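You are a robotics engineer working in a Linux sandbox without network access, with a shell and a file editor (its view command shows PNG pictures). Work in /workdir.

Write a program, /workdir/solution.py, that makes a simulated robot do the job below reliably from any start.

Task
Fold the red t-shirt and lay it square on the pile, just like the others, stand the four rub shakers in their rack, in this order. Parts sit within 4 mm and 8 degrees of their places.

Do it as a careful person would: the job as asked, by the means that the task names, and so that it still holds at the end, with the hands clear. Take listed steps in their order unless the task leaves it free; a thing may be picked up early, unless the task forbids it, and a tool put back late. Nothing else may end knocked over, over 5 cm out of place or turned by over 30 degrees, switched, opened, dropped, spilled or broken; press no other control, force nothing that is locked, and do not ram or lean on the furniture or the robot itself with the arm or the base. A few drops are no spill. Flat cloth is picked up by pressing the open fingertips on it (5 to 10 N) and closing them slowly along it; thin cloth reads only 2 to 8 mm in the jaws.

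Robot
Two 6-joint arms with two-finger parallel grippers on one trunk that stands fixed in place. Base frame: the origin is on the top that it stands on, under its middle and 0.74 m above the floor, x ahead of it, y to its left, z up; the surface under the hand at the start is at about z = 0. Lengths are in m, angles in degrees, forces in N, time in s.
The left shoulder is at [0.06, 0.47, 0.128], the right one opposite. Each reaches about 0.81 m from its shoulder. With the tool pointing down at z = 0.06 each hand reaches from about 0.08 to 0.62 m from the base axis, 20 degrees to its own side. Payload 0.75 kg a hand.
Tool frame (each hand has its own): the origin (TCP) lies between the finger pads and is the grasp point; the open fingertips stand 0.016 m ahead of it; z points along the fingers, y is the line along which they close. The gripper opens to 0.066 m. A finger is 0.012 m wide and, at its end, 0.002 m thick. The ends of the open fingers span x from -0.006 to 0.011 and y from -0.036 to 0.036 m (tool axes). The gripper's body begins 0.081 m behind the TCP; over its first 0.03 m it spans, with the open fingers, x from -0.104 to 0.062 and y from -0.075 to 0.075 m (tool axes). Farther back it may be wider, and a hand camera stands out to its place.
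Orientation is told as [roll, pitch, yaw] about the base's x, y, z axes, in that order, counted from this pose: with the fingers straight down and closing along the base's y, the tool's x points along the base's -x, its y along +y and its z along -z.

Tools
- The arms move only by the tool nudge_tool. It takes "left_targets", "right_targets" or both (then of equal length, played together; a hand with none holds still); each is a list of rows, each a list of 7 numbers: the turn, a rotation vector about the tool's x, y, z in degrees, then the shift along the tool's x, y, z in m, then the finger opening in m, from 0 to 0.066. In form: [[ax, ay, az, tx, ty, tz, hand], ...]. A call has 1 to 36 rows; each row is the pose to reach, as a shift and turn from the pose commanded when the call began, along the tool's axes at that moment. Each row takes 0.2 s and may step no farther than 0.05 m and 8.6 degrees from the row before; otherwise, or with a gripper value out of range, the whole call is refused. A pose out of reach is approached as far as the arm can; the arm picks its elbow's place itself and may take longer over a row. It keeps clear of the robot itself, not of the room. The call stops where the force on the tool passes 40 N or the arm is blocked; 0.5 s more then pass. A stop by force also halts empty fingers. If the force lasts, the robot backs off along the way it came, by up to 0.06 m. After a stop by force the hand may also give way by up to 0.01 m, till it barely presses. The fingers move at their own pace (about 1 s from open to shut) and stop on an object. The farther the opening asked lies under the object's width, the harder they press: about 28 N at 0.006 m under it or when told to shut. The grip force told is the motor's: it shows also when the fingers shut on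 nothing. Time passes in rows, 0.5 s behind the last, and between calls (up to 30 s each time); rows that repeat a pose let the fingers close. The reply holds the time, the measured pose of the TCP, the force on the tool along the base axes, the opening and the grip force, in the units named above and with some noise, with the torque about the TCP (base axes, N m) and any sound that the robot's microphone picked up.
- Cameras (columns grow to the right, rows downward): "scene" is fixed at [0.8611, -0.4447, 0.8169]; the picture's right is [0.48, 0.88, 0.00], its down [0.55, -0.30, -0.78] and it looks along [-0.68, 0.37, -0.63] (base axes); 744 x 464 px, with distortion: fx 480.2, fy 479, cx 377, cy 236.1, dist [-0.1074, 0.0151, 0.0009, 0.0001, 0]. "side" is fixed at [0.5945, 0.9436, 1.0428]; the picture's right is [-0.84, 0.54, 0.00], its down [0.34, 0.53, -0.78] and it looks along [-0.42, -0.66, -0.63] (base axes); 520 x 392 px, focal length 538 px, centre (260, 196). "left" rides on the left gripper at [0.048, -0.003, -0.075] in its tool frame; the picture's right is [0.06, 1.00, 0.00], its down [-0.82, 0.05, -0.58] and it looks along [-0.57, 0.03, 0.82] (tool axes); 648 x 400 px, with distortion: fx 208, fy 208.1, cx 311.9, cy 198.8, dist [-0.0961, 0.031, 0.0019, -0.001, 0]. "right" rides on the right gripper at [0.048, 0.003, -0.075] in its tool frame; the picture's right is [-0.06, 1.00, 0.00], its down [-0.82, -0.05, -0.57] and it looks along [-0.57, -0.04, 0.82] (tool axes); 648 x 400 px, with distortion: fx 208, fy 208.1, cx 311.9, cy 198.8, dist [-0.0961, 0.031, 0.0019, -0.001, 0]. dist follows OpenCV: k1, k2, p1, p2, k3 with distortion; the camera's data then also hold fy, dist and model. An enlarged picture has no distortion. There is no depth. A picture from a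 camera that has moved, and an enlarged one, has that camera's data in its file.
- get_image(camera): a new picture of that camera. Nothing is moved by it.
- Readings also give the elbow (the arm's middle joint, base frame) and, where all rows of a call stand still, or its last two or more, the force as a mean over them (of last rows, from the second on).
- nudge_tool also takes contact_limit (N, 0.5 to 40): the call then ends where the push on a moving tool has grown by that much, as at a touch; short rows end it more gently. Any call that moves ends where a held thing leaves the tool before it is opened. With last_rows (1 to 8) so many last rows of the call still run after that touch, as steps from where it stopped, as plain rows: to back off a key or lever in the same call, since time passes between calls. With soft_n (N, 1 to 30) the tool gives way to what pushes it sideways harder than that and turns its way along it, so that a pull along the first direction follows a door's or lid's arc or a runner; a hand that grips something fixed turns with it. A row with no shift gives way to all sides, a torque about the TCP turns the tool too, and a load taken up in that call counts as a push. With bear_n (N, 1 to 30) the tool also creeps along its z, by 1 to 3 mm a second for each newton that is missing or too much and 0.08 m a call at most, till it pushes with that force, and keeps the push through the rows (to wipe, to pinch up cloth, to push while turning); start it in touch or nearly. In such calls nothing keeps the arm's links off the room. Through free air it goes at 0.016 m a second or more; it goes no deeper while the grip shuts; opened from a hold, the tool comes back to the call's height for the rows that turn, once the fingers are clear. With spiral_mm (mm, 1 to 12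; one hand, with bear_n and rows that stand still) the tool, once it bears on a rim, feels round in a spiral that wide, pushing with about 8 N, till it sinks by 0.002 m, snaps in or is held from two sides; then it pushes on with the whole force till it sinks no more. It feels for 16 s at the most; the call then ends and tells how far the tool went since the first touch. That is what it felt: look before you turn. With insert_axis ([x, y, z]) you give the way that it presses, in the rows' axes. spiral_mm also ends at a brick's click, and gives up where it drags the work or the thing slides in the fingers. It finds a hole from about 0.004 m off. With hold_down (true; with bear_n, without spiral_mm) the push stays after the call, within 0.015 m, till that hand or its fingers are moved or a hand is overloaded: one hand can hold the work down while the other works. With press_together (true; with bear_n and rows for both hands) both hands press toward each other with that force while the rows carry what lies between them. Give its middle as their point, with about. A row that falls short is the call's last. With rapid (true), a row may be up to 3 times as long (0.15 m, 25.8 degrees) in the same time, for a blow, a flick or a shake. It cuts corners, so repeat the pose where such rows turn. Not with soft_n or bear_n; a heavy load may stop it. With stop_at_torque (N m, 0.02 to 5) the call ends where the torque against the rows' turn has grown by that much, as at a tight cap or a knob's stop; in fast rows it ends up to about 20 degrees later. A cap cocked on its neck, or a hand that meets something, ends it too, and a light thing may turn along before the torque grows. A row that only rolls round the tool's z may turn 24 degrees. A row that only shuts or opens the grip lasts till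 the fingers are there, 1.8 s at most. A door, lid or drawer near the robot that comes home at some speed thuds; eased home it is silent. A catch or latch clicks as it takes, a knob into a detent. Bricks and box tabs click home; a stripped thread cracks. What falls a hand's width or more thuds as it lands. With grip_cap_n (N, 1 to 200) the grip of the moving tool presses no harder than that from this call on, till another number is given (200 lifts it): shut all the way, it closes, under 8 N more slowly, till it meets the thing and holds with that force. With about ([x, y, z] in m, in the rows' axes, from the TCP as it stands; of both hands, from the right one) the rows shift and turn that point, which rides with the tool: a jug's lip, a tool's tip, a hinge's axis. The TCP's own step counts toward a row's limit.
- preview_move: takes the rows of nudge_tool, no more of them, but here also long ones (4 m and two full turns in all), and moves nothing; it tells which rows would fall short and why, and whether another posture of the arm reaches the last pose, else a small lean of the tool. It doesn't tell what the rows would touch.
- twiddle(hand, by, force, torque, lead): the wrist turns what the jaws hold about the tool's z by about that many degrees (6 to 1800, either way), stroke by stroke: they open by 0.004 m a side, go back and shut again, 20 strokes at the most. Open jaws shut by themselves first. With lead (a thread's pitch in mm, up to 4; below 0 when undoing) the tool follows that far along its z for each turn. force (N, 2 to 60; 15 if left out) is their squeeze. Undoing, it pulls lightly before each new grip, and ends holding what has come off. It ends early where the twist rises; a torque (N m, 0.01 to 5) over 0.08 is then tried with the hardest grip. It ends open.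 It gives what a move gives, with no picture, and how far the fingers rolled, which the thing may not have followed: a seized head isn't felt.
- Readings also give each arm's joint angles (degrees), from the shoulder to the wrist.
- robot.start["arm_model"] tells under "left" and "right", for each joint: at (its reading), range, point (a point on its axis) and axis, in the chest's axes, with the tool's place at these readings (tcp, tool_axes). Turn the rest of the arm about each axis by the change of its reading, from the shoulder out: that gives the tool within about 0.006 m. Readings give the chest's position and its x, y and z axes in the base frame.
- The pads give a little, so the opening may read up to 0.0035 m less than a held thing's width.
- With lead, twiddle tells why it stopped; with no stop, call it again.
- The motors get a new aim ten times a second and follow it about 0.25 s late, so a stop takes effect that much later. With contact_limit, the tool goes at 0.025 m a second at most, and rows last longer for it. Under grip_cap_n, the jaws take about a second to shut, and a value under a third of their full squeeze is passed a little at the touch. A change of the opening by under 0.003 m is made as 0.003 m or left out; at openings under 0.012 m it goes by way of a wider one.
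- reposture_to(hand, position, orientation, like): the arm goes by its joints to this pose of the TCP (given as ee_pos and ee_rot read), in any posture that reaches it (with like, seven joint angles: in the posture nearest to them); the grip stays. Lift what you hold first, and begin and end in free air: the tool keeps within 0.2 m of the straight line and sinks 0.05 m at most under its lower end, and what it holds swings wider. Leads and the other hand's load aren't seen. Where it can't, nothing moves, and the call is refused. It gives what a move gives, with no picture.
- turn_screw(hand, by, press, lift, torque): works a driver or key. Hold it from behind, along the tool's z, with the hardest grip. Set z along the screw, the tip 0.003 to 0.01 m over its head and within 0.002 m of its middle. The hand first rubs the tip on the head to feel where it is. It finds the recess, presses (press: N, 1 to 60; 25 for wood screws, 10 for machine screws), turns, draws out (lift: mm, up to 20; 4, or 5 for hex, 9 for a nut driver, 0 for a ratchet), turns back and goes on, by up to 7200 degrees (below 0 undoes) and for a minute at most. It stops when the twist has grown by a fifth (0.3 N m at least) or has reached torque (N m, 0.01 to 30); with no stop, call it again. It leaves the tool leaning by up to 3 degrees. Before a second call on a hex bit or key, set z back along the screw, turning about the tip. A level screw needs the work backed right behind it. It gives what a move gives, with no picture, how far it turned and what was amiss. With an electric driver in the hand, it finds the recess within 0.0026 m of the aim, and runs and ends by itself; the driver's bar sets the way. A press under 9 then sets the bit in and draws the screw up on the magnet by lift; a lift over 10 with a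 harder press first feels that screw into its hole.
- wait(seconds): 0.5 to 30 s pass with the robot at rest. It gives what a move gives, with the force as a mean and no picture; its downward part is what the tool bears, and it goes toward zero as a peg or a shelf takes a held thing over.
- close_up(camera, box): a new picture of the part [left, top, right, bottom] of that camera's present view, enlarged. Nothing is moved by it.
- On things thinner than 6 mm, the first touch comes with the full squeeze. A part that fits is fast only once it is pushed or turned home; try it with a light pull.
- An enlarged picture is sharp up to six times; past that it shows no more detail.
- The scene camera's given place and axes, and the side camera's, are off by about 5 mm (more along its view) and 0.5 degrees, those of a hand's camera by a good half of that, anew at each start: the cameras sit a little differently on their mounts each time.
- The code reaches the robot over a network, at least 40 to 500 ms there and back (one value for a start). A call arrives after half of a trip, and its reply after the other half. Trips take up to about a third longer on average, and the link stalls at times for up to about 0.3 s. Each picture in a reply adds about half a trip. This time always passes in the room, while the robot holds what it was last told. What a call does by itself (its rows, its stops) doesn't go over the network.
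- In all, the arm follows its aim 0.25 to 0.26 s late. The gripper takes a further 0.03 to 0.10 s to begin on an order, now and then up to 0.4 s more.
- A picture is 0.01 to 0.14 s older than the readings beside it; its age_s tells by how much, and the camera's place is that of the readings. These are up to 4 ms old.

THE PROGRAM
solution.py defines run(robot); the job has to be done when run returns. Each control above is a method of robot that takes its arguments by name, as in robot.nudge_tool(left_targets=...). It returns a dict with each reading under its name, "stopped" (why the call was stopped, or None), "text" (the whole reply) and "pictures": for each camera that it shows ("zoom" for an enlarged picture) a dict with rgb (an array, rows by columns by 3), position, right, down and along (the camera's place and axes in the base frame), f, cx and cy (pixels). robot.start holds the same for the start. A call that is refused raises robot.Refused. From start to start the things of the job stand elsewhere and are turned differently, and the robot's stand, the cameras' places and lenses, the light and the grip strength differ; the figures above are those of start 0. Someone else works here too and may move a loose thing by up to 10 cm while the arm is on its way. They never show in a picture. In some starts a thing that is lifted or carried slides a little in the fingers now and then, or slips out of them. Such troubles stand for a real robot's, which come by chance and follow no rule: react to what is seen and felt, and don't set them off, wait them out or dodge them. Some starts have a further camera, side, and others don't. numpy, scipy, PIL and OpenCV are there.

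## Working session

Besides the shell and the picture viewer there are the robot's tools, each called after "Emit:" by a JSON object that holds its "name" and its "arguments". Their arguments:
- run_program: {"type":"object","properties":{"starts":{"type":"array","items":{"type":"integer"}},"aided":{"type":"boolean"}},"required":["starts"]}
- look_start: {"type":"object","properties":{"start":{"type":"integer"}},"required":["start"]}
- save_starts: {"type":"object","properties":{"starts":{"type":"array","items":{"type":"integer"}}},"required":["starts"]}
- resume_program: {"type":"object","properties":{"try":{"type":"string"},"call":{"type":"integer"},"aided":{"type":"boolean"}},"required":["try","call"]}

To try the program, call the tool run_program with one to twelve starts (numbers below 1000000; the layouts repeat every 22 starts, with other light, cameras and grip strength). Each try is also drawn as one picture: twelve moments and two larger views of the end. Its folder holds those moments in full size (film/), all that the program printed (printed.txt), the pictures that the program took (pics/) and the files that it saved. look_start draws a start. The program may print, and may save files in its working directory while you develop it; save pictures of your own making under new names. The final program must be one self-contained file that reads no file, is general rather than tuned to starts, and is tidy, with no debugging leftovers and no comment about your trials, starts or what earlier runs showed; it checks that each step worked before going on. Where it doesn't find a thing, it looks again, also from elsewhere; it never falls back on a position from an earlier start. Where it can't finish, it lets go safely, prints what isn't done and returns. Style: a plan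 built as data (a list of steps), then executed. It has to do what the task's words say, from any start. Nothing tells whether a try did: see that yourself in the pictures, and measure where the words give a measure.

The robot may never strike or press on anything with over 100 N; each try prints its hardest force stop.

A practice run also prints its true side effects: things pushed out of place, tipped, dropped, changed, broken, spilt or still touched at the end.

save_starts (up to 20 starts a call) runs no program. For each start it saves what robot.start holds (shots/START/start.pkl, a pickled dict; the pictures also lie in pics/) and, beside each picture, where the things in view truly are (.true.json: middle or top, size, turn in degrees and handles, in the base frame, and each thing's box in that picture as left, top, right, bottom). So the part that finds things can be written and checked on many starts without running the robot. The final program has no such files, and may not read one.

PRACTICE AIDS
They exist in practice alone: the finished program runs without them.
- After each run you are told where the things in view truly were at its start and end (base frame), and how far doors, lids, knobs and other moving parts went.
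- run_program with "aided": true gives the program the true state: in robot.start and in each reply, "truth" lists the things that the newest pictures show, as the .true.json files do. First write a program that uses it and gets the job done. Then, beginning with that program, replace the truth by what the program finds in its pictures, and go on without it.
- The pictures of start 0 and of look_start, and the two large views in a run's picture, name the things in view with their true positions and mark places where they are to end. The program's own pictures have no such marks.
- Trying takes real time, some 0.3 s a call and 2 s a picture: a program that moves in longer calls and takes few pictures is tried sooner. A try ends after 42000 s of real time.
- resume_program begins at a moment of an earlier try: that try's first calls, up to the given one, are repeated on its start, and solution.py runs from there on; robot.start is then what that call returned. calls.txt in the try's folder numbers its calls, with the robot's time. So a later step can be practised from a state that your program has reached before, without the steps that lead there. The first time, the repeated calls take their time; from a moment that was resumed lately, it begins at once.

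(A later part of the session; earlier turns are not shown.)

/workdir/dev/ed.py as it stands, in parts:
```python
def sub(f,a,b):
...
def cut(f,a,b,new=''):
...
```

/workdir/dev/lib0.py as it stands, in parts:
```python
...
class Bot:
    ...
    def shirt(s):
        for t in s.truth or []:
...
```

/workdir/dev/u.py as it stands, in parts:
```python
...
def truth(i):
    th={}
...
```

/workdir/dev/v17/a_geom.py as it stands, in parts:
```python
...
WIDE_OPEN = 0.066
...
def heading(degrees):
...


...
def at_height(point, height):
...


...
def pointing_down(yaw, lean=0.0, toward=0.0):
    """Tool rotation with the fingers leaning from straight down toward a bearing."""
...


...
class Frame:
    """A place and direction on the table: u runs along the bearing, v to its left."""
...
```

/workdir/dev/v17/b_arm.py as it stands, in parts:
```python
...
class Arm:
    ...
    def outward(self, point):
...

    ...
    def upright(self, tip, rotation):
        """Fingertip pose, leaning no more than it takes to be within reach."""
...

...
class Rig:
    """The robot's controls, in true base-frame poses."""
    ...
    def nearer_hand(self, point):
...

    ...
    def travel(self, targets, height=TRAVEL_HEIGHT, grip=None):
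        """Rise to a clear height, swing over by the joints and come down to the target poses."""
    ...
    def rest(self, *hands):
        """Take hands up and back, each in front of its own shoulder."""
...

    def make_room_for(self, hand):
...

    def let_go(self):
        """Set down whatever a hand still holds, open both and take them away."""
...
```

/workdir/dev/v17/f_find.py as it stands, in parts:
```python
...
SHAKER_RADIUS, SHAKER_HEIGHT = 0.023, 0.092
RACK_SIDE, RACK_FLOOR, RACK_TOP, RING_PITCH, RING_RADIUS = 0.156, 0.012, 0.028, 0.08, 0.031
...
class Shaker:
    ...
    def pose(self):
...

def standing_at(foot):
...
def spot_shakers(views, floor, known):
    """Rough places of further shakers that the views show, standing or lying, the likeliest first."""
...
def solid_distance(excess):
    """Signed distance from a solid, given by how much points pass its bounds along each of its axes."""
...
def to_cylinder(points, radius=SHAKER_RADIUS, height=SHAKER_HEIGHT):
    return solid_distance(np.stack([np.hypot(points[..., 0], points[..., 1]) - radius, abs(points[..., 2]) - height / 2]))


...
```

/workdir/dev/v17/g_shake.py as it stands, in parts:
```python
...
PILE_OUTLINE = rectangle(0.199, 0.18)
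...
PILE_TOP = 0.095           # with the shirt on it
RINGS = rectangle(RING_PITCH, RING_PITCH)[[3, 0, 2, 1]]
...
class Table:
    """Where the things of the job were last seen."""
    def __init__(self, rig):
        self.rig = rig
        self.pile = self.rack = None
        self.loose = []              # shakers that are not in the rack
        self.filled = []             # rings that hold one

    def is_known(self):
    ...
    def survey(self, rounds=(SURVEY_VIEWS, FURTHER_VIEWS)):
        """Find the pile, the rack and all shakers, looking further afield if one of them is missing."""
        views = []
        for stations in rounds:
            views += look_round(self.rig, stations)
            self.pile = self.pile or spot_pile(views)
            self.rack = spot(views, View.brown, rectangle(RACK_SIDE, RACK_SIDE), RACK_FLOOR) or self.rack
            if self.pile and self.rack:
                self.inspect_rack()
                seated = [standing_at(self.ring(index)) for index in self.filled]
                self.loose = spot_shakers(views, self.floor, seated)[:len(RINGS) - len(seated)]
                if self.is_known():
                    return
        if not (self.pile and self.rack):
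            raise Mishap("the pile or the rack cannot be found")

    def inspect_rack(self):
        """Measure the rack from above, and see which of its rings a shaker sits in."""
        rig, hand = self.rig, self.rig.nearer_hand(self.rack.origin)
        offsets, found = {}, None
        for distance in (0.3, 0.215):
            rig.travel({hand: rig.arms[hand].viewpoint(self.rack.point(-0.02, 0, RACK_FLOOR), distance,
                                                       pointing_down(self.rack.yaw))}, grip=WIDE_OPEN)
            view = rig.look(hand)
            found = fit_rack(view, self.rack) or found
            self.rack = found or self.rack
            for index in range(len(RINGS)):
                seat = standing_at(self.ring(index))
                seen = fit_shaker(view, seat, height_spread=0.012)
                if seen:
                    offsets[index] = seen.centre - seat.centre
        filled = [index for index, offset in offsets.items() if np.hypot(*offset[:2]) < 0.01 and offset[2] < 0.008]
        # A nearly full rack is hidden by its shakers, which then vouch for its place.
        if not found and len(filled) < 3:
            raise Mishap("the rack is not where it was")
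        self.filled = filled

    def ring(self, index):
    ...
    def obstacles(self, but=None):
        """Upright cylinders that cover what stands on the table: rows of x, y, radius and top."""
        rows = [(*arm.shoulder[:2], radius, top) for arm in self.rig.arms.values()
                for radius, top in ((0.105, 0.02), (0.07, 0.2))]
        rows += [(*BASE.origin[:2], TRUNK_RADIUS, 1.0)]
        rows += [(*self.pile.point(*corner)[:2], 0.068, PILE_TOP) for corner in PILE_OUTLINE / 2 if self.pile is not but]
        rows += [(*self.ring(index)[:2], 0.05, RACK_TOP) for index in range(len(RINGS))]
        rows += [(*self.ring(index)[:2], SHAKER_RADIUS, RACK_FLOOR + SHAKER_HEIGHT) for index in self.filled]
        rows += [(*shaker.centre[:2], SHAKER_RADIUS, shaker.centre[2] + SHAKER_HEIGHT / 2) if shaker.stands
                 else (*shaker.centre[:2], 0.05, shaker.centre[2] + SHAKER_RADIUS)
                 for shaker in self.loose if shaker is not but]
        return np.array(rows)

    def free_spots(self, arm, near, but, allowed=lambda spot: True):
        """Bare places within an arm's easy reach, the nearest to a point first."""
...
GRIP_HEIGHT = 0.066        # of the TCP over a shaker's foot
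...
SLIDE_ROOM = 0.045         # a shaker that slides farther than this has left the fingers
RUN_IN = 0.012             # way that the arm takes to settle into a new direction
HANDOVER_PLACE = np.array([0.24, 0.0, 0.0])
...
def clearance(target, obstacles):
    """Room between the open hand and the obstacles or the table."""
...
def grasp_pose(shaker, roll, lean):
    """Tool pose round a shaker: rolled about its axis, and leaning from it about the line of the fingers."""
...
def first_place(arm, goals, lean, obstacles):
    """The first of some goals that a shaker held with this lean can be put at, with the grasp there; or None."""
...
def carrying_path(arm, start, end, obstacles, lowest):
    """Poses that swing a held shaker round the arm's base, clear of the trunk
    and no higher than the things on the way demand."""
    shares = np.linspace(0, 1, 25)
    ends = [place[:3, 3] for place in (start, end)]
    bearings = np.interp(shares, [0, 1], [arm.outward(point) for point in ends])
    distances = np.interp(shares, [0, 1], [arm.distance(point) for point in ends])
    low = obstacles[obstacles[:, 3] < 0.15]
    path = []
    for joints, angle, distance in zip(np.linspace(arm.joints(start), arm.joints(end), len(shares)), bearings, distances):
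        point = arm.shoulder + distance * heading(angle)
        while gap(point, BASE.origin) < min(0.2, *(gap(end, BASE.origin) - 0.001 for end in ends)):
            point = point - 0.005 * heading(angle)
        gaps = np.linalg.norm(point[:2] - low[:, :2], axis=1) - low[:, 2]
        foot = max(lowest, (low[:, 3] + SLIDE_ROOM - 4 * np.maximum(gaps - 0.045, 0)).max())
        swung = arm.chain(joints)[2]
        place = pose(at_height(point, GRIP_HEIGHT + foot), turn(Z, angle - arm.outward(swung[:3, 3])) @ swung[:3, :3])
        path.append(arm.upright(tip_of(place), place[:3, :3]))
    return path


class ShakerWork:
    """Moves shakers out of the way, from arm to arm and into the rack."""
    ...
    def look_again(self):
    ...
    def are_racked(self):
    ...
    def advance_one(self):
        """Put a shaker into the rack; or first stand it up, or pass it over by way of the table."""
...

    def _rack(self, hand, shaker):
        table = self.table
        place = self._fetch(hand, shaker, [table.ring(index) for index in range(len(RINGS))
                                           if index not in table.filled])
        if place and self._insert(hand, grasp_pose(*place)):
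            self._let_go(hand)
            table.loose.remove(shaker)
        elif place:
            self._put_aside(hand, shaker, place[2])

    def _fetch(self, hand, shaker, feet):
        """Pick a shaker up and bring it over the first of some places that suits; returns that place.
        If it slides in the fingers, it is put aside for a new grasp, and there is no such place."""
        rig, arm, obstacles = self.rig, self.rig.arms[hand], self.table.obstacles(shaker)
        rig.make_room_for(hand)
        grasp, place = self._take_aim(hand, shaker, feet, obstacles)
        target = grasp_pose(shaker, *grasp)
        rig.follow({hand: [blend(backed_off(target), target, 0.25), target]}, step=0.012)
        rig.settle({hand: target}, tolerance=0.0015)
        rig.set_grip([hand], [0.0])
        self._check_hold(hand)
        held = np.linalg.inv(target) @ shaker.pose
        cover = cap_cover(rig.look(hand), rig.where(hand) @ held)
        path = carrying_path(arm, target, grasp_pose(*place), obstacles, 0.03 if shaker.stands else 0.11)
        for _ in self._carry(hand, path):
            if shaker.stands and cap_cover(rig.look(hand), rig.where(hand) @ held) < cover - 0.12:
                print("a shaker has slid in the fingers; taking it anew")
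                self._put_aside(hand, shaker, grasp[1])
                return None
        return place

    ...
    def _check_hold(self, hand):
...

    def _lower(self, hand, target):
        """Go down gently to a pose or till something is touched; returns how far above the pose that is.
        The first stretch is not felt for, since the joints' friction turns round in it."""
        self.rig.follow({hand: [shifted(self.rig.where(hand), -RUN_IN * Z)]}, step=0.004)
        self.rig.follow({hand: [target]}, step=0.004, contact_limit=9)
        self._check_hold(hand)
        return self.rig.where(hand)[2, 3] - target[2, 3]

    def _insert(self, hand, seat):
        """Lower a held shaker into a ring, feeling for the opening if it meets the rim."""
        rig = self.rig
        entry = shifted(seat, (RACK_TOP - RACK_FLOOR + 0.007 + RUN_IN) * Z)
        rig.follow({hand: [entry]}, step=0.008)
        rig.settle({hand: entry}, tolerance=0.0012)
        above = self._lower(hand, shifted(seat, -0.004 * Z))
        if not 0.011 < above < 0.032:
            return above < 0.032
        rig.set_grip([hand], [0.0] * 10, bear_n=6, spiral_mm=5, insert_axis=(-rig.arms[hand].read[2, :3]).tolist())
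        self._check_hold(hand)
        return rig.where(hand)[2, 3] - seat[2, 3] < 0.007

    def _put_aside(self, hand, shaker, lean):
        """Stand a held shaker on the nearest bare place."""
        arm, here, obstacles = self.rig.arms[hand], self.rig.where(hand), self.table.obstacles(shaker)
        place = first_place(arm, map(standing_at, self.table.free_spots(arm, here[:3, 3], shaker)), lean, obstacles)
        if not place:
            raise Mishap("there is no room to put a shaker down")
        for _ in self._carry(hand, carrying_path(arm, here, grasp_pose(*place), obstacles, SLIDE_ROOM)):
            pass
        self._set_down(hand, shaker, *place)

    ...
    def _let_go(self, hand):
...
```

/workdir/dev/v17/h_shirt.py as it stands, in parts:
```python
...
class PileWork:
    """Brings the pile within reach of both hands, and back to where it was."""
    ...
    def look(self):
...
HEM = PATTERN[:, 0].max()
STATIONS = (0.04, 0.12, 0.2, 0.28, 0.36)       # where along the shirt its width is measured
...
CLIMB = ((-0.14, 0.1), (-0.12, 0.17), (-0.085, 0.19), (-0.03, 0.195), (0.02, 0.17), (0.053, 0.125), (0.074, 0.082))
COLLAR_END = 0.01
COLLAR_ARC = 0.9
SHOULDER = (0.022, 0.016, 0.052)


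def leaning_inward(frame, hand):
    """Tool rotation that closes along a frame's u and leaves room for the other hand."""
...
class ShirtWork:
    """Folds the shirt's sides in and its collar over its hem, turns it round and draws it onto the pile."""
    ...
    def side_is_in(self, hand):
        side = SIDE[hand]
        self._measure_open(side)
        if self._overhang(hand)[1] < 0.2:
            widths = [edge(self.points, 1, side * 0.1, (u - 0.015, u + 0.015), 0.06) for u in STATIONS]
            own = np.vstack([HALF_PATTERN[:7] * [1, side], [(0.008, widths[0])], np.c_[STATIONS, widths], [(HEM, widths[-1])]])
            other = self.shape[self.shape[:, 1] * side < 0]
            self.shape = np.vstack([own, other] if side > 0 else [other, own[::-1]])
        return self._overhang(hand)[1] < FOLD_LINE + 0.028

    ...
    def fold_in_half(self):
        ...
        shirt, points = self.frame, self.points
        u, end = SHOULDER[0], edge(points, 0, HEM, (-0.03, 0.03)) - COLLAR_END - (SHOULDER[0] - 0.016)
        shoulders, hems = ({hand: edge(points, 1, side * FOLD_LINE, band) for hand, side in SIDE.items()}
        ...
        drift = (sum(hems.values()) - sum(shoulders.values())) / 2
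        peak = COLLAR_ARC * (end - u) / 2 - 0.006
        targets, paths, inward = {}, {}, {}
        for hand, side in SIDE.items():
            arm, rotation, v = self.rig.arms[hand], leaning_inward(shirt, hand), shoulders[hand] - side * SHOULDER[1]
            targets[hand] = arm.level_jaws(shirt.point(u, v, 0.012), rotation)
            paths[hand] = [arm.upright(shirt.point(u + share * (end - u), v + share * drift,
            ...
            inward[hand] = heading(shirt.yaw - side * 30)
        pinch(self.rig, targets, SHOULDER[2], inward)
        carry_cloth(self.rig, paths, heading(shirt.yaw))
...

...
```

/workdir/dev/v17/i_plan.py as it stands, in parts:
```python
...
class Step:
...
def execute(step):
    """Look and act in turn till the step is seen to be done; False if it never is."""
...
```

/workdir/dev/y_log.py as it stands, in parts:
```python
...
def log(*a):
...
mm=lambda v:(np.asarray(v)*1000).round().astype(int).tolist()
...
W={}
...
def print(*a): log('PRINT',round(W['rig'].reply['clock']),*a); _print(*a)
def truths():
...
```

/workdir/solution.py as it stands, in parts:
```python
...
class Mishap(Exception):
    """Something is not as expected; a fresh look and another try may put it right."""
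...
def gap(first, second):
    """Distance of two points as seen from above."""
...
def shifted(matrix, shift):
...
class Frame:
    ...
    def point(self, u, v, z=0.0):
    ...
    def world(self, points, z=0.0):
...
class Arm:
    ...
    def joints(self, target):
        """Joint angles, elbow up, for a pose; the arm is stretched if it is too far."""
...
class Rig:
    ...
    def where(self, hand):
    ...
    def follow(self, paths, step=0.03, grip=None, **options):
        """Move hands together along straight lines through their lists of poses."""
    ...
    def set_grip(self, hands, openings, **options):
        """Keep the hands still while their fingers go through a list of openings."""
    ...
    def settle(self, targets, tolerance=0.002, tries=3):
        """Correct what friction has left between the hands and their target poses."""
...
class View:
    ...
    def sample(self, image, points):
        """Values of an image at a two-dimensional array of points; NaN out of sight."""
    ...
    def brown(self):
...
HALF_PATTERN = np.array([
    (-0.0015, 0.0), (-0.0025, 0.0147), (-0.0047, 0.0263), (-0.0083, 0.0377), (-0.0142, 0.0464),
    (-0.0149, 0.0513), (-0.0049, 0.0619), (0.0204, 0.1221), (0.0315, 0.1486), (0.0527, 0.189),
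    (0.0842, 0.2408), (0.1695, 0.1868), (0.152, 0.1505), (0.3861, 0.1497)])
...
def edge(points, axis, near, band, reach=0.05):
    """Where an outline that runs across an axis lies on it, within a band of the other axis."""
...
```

```bash
cd /workdir/dev; python3 - <<'E'
from ed import *
g='g_shake.py'
sub(g,'''        self.filled = []             # rings that hold one
''','''        self.felt = set()            # rings in which one was felt to go home
        self.filled = []             # those of them in which it was last seen to sit
''')
sub(g,'''        filled = [index for index, offset in offsets.items() if np.hypot(*offset[:2]) < 0.01 and offset[2] < 0.008]
        # A nearly full rack is hidden by its shakers, which then vouch for its place.
        if not found and len(filled) < 3:
            raise Mishap("the rack is not where it was")
        self.filled = filled
''','''        taken = [index for index, offset in offsets.items() if np.hypot(*offset[:2]) < 0.01 and offset[2] < 0.008]
        # A nearly full rack is hidden by its shakers, which then vouch for its place.
        if not found and len(taken) < 3:
            raise Mishap("the rack is not where it was")
        self.filled = [index for index in taken if index in self.felt]

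    def rack_has_moved(self, view, held):
        """Whether a view shows wood beside the rack's place, where no shaker is in the line of sight."""
        grid = np.stack(np.meshgrid(*[np.arange(-0.15, 0.15, 0.008)] * 2), -1)
        points = self.rack.world(grid, RACK_FLOOR)
        sight = points + np.linspace(0, 1, 25)[:, None, None, None] * (view.pose[:3, 3] - points)
        clear = np.all([to_cylinder((sight - shaker.centre) @ shaker.pose[:3, :3]).min(0) > 0.012
                        for shaker in (held, *self.loose, *self.seated())], 0)
        beside = abs(grid).max(-1) > RACK_SIDE / 2 + 0.012
        return np.nansum(view.sample(view.brown(), points)[clear & beside]) > 15

    def note_seated(self, shaker, goal):
        self.loose.remove(shaker)
        self.felt.add(min(range(len(RINGS)), key=lambda index: gap(self.ring(index), goal.centre)))

    def seated(self):
        return [standing_at(self.ring(index)) for index in self.filled]
''')
sub(g,'''                seated = [standing_at(self.ring(index)) for index in self.filled]
                self.loose = spot_shakers(views, self.floor, seated)[:len(RINGS) - len(seated)]
''','''                self.loose = spot_shakers(views, self.floor, self.seated())[:len(RINGS) - len(self.filled)]
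''')
sub(g,'''        rows += [(*self.pile.point(*corner)[:2], 0.068, PILE_TOP) for corner in PILE_OUTLINE / 2 if self.pile is not but]
''','''        if self.pile is not but:
            rows += [(*self.pile.point(*corner)[:2], 0.068, PILE_TOP) for corner in PILE_OUTLINE / 2]
''')
sub(g,'''        rows += [(*self.ring(index)[:2], SHAKER_RADIUS, RACK_FLOOR + SHAKER_HEIGHT) for index in self.filled]
''','')
sub(g,'''                 for shaker in self.loose if shaker is not but]''','''                 for shaker in self.seated() + self.loose if shaker is not but]''')
cut(g,'''    def _rack(self, hand, shaker):''','''    def _fetch(''','''    def _rack(self, hand, shaker):
        rig, table = self.rig, self.table
        place = self._fetch(hand, shaker, [table.ring(index) for index in range(len(RINGS))
                                           if index not in table.filled])
        if not place:
            return
        goal, _, lean = place
        if table.rack_has_moved(rig.look(hand), standing_at(rig.where(hand)[:3, 3] - GRIP_HEIGHT * Z)):
            self._put_aside(hand, shaker, lean, shaker.centre, OVER_SHAKERS)
            raise Mishap("the rack has been moved")
        if self._insert(hand, grasp_pose(*place)):
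            self._let_go(hand)
            table.note_seated(shaker, goal)
        else:
            self._put_aside(hand, shaker, lean, goal.centre, SLIDE_ROOM)

''')
sub(g,'''obstacles, 0.03 if shaker.stands else 0.11)''','''obstacles, 0.03 if shaker.stands else OVER_SHAKERS)''')
sub(g,'''self._put_aside(hand, shaker, grasp[1])''','''self._put_aside(hand, shaker, grasp[1], rig.where(hand)[:3, 3], SLIDE_ROOM)''')
sub(g,'''RUN_IN = 0.012 ''','''OVER_SHAKERS = 0.11        # a held shaker's foot passes over the others
SEAT_PLAY = 0.007          # a shaker that gets this near to its seat is past the rim of the ring
RUN_IN = 0.012 ''')
cut(g,'''    def _lower(self, hand, target):''','''        if not place:
            raise Mishap("there is no room''','''    def _lower(self, hand, target):
        """Go down gently to a pose or till something is touched.
        The first stretch is not felt for, since the joints' friction turns round in it."""
        self.rig.follow({hand: [shifted(self.rig.where(hand), -RUN_IN * Z)]}, step=0.004)
        self.rig.follow({hand: [target]}, step=0.004, contact_limit=9)
        self._check_hold(hand)

    def _insert(self, hand, seat):
        """Lower a held shaker into a ring, feeling for the opening if it meets the rim; True if it goes home."""
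        rig, rim = self.rig, RACK_TOP - RACK_FLOOR
        entry = shifted(seat, (rim + 0.007 + RUN_IN) * Z)
        rig.follow({hand: [entry]}, step=0.008)
        rig.settle({hand: entry}, tolerance=0.0012)
        self._lower(hand, shifted(seat, -0.004 * Z))
        if SEAT_PLAY < (rig.where(hand) - seat)[2, 3] < rim + RUN_IN:
            downward = (-rig.arms[hand].read[2, :3]).tolist()
            rig.set_grip([hand], [0.0] * 10, bear_n=6, spiral_mm=5, insert_axis=downward)
            self._check_hold(hand)
        return (rig.where(hand) - seat)[2, 3] <= SEAT_PLAY

    def _put_aside(self, hand, shaker, lean, near, lowest):
        """Stand a held shaker on the bare place nearest to a point."""
        arm, here, obstacles = self.rig.arms[hand], self.rig.where(hand), self.table.obstacles(shaker)
        place = first_place(arm, map(standing_at, self.table.free_spots(arm, near, shaker)), lean, obstacles)
''')
sub(g,'''grasp_pose(*place), obstacles, SLIDE_ROOM)):''','''grasp_pose(*place), obstacles, lowest)):''')
sub(g,'''    for joints, angle, distance in zip(np.linspace(arm.joints(start), arm.joints(end), len(shares)), bearings, distances):
''','''    for joints, angle, distance in zip(postures, bearings, distances):
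''')
sub(g,'''    low = obstacles[obstacles[:, 3] < 0.15]
''','''    postures = np.linspace(arm.joints(start), arm.joints(end), len(shares))
    low = obstacles[obstacles[:, 3] < 0.15]
''')
h='h_shirt.py'
sub(h,'''COLLAR_END = 0.01
COLLAR_ARC = 0.9
SHOULDER = (0.022, 0.016, 0.052)
''','''SHOULDER_PINCH = 0.022     # u at which the shoulders are pinched
SHOULDER_INSET = 0.016     # of that pinch from the folded sides
SHORT_OF_HEM = 0.016       # where the fingers let the shoulders go
''')
sub(h,'''u, end = SHOULDER[0], edge(points, 0, HEM, (-0.03, 0.03)) - COLLAR_END - (SHOULDER[0] - 0.016)''','''u, end = SHOULDER_PINCH, edge(points, 0, HEM, (-0.03, 0.03)) - SHORT_OF_HEM''')
sub(h,'''        peak = COLLAR_ARC * (end - u) / 2 - 0.006
''','''        peak = 0.45 * (end - u) - 0.006            # low enough not to pull the lower half along
''')
sub(h,'''            arm, rotation, v = self.rig.arms[hand], leaning_inward(shirt, hand), shoulders[hand] - side * SHOULDER[1]
''','''            arm, rotation = self.rig.arms[hand], leaning_inward(shirt, hand)
            v = shoulders[hand] - side * SHOULDER_INSET
''')
sub(h,'''targets, SHOULDER[2], inward''','''targets, 0.052, inward''')
sub(h,'''            own = np.vstack([HALF_PATTERN[:7] * [1, side], [(0.008, widths[0])], np.c_[STATIONS, widths], [(HEM, widths[-1])]])
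''','''            own = np.vstack([HALF_PATTERN[:7] * [1, side],
                             np.c_[(0.008, *STATIONS, HEM), (widths[0], *widths, widths[-1])]])
''')
f='f_find.py'
sub(f,'''    return solid_distance(np.stack([np.hypot(points[..., 0], points[..., 1]) - radius, abs(points[..., 2]) - height / 2]))
''','''    x, y, z = np.moveaxis(points, -1, 0)
    return solid_distance(np.stack([np.hypot(x, y) - radius, abs(z) - height / 2]))
''')
E
./mkf; awk 'length>120{print FILENAME": "FNR": "length}' [a-i]_*.py; python3 -m pyflakes ../solution.py 2>&1 | head; python3 -m pycodestyle --max-line-length=120 ../solution.py 2>&1 | head; cat t6.py fake.py
```

```text
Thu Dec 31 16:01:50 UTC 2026
python3.13: No module named pyflakes
python3.13: No module named pycodestyle
"kinematic dry run of the whole plan with ideal perception; prints worst hand clearance from shakers"
from fake import *
os.chdir('/workdir/dev'); src=''.join(open(f).read() for f in sorted(glob.glob('[a-i]_*.py')))
for i in map(int,sys.argv[1:]):
    g={'__name__':'__main__'}; exec(compile(src,'sol','exec'),g); T=truth(i); F=g['Frame']; r=Sim(i); W=dict(filled=[],step='',sh=None); worst={}
    class V0:
        def __init__(s,p,arm=None): s.told=pose(p['position'],np.array([p['right'],p['down'],p['along']]).T); s.arm=arm
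        red=brown=cloth=table=lambda s:np.zeros((9,9),bool)
    g['View']=V0; sf=tframe([t for t in T if t['name']=='red t-shirt'][0]); p=max([t for t in T if t['name'].startswith('folded')],key=lambda t:t['centre'][2]); k=[t for t in T if t['name']=='display rack'][0]
    g['spot']=lambda v,c,cs,*a:F(sf.origin,sf.yaw) if len(cs)>20 else F(at_height(k['centre'],0),0)
    g['calibrate']=lambda a,v,f:(f,[1,1]); g['spot_pile']=lambda v:F(at_height(p['centre'],0),p['yaw']-90); g['track']=lambda f,*a:f
    g['spot_shakers']=lambda *a:[g['Shaker'](np.array(t['centre']),Z) for t in T if t['name']=='rub shaker']
    g['fit_rack']=lambda v,f:f; g['cap_cover']=lambda *a:1; g['flame_in']=lambda *a:np.zeros(2)
    g['fit_shaker']=lambda v,s,h=0,height_spread=None:s if height_spread is None or any(gap(s.centre,q)<.01 for q in W['filled']) else None
    def dense(C): return np.vstack([np.linspace(a,b,int(np.linalg.norm(a-b)/.004)+2) for a,b in zip(C,np.roll(C,-1,0))])
    def outline(views,mid,h,hidden=None,ground=None):
        s=W.get('shirt')
        if hidden is None: return mid.world(dense(PACKAGE))[:,:2]
        if s.halved: return s.frame.world(dense(rectangle(.19,.175)))[:,:2]
        P=dense(PATTERN)
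        for hand,side in SIDE.items():
            n=W.get(hand,0); v=P[:,1]*side
            if n: P[:,1]=side*np.minimum(v,np.where(n==1,np.interp(P[:,0],[.2,.34,.386],[.085,.14,.09]),.085))
        return s.frame.world(P)[:,:2]
    g['cloth_outline']=outline
    def pre(c,name,f):
        old=getattr(c,name) if not isinstance(c,dict) else c[name]
        def new(*a,**k): f(*a); return old(*a,**k)
        c.__setitem__(name,new) if isinstance(c,dict) else setattr(c,name,new)
    pre(g['ShirtWork'],'find',lambda s:W.update(shirt=s)); pre(g['ShirtWork'],'fold_side',lambda s,h:W.update({h:W.get(h,0)+1}))
    pre(g['ShakerWork'],'_insert',lambda s,h,seat:W['filled'].append(seat[:3,3])); pre(g['ShakerWork'],'_fetch',lambda s,h,sh,f:(W.update(sh=sh),W.setdefault('moves',[]).append((W['step'][10:22],h[0],sh.centre[:2].round(2).tolist()))))
    pre(g,'execute',lambda st:(W.update(step=st.name,sh=None),setattr(r,'held',.045 if 'shakers' in st.name else .003)))
    pre(g['PileWork'],'is_home',lambda s:W.setdefault('push',[]).append([*(1000*s.home.local(s.table.pile.origin)).round(),round(s.table.pile.yaw-s.home.yaw)]))
    pre(g,'steer',lambda *a:a[-1]==16 and print('TOP'))
    old=r.nudge_tool
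    def nt(**k):
        n=len(r.tr); o=old(**k); s=W.get('shirt')
        if s and s.table.rack and s.table.loose:
            ob=s.table.obstacles(W['sh']); ob=ob[(ob[:,2]==SHAKER_RADIUS)|(ob[:,3]==RACK_TOP)|(ob[:,3]>.15)]
            for t in r.tr[n:]:
                for h in HANDS:
                    P=HAND_POINTS@t[h][:3,:3].T+t[h][:3,3]; c=np.maximum(np.linalg.norm(P[:,None,:2]-ob[:,:2],axis=2)-ob[:,2],P[:,2:]-ob[:,3]); j=c.min(0).argmin()
                    if c.min()<worst.get(W['step'],(.015,))[0]: worst[W['step']]=(round(c.min(),3),h[0],ob[j].round(2).tolist())
        return o
    r.nudge_tool=nt; t0=time.time(); g['run'](r)
    print(i,r.n,'calls',round(r.r['clock']),'s; sep',min(np.linalg.norm((t['left']-t['right'])[:3,3]) for t in r.tr).round(3),'push',np.array(W['push']).astype(int).tolist(),len(W['moves']),str(worst).replace('np.float64',''),flush=True)
"kinematic stand-in for the robot: checks row limits, returns the start's pictures"
from L import *
class Sim:
    class Refused(Exception): pass
    def __init__(s,i):
        s.start=start(i); s.start['truth']=truth(i); s.r={k:v for k,v in s.start.items()}; s.n=0; s.rows=0
        s.P={h:pose(s.r[h+'_ee_pos'],Rotation.from_euler('xyz',s.r[h+'_ee_rot'],degrees=True).as_matrix()@FINGERS_DOWN) for h in HANDS}; s.P0=dict(s.P); s.tr=[]
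    def nudge_tool(s,left_targets=None,right_targets=None,**o):
        s.n+=1; P0=dict(s.P); T={h:np.array(t) for h,t in (('left',left_targets),('right',right_targets)) if t is not None}
        for k in range(len(next(iter(T.values())))):
            for h,t in T.items():
                assert 1<=len(t)<=36 and 0<=t[k,6]<=.066
                Q=P0[h]@pose(t[k,3:6],turn(t[k,:3],1)); a=np.linalg.norm(turn_between(s.P[h],Q)); d=np.linalg.norm((Q-s.P[h])[:3,3])
                assert a<8.6 and d<.05,(h,k,a,d)
                s.P[h]=Q; s.r[h+'_gripper_width']=t[k,6] or getattr(s,'held',.003)
            s.rows+=1; s.tr.append(dict(s.P))
        for h in HANDS: s.r[h+'_ee_pos']=s.P[h][:3,3].tolist(); s.r[h+'_ee_rot']=Rotation.from_matrix(s.P[h][:3,:3]@FINGERS_DOWN).as_euler('xyz',degrees=True).tolist()
        s.r['stopped']=None; s.r['clock']=s.rows*.2+s.n*.7; return dict(s.r)
    def wait(s,seconds): return dict(s.r)
    def get_image(s,camera):
        p=dict(s.start['pictures'][camera])
        if camera in HANDS:
            D=s.P[camera]@np.linalg.inv(s.P0[camera]); p['position']=(D@np.r_[p['position'],1])[:3]
            for k in('right','down','along'): p[k]=D[:3,:3]@p[k]
            p['rgb']=p['rgb']*0+120
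        return {'pictures':{camera:p},'truth':s.truth(camera)}
    def truth(s,c):
        s.k=getattr(s,'k',0)+(c=='scene')
        return [dict(t,centre=[min(t['centre'][0],.37),.17,t['centre'][2]]) if 0 else t for t in s.start['truth']]
    def close_up(s,camera,box): return {}
```

```bash
cd /workdir/dev; cat > x10.py <<'E'

# ======== fault injection, shakers only
FAULTS={0:dict(top=[(0,40),(3,200)]),3:dict(top=[(1,120),(2,-30)]),4:dict(top=[(0,-100)],drop=(0,.012)),5:dict(top=[(3,60)],drop=(1,.0)),
        8:dict(top=[(1,180),(3,0)]),9:dict(top=[(2,90)],rack=(0,.06,50)),13:dict(top=[(0,170)],drop=(1,.02)),15:dict(top=[(1,20),(2,-120)]),
        16:dict(top=[(3,-90)],rack=(1,.08,180),moved=.07),17:dict(top=[(0,90),(2,10)]),19:dict(drop=(0,.03),moved=.05),20:dict(top=[(1,-60),(3,130)])}
def knock(rig,table,s,d):
    hand=rig.nearer_hand(s.centre); arm=rig.arms[hand]; rig.make_room_for(hand)
    ob=table.obstacles(s)
    for dd in (0,20,-20,40,-40,70,-70,100,-100,140,-140,180):
        h=heading(d+dd); P=[arm.upright(at_height(s.centre+k*h,.079),pointing_down(arm.outward(s.centre))) for k in(-.055,.03)]
        if min(clearance(p,ob) for p in P)>-.005 and (np.linalg.norm((s.centre+.07*h)[:2]-ob[:,:2],axis=1)-ob[:,2]).min()>.01: break
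    rig.travel({hand:shifted(P[0],.06*Z)},grip=0.004); rig.follow({hand:P},step=.012); rig.follow({hand:[shifted(P[1],.1*Z)]}); rig.rest(hand)
def tlog(tag):
    log(' TRUE',tag,[(mm(t['centre']),{k:t[k] for k in t if 'tilt' in k or 'lies' in k or 'axis' in k}) for t in truths() if t['name']=='rub shaker'])
def _run(robot):
    F=FAULTS[W['n']]; log(F)
    rig=Rig(robot); table=Table(rig); pile=PileWork(rig,table); shirt=ShirtWork(rig,table,pile); sh=ShakerWork(rig,table,lambda p,m:abs(p[1])<.22 )
    execute(Step('find shirt',shirt.is_found,shirt.find,rig.let_go,3)); execute(Step('survey',table.is_known,table.survey,rig.let_go,3))
    S=sorted(table.loose,key=lambda s:s.centre[1])
    for i,d in F.get('top',()): knock(rig,table,S[i],d)
    if 'top' in F: sh.look_again(); tlog('knocked')
    execute(Step('clear',sh.are_clear,sh.clear_one,sh.look_again,8)); tlog('cleared')
    cnt=dict(ins=0,rack=0)
    ins=sh._insert
    def insert(hand,seat):
        cnt['ins']+=1
        if 'drop' in F and F['drop'][0]==cnt['ins']-1:
            rig.follow({hand:[shifted(rig.where(hand),F['drop'][1]*heading(135))]}); rig.set_grip([hand],[WIDE_OPEN]); log(' DROPPED'); sh._check_hold(hand)
        return ins(hand,seat)
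    sh._insert=insert
    def advance():
        cnt['rack']+=1
        if 'rack' in F and F['rack'][0]==cnt['rack']-1: table.rack=Frame(table.rack.origin+F['rack'][1]*heading(F['rack'][2]),table.rack.yaw); log(' FAKE rack')
        if 'moved' in F and cnt['rack']==1:
            for s in table.loose:
                if s.centre[1]<0: s.centre=s.centre+F['moved']*heading(200)
            log(' FAKE shakers')
        sh.advance_one()
    def done():
        sh.are_racked(); return all(s.centre[1]>.1 and s.stands for s in table.loose)
    execute(Step('rack',done,advance,sh.look_again,8)); rig.let_go(); tlog('end')
E
./mkf y_log.py x10.py; python3 - <<'E'
from u import *
print([t for t in truth(0) if t['name']=='rub shaker'][0])
E
sed -i "s/g\['fit_rack'\]=lambda v,f:f;/g['fit_rack']=lambda v,f:f; g['Table'].rack_has_moved=lambda *a:False;/" t6.py; python3 -W ignore t6.py 0 9
```

```text
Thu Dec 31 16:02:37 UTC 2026
{'name': 'rub shaker', 'centre': [0.006, 0.283, 0.046], 'size': [0.046, 0.046, 0.092], 'yaw': -51.0, 'tilt': 0, 'foot_top_z': [0.0, 0.092]}
0 235 calls 462 s; sep 0.136 push [[124, -236, 17], [75, -63, 16], [53, 14, 16], [4, 1, 15]] 7 {}
9 247 calls 488 s; sep 0.136 push [[4, -385, -1], [2, -205, 1], [0, 5, 1]] 8 {}
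```

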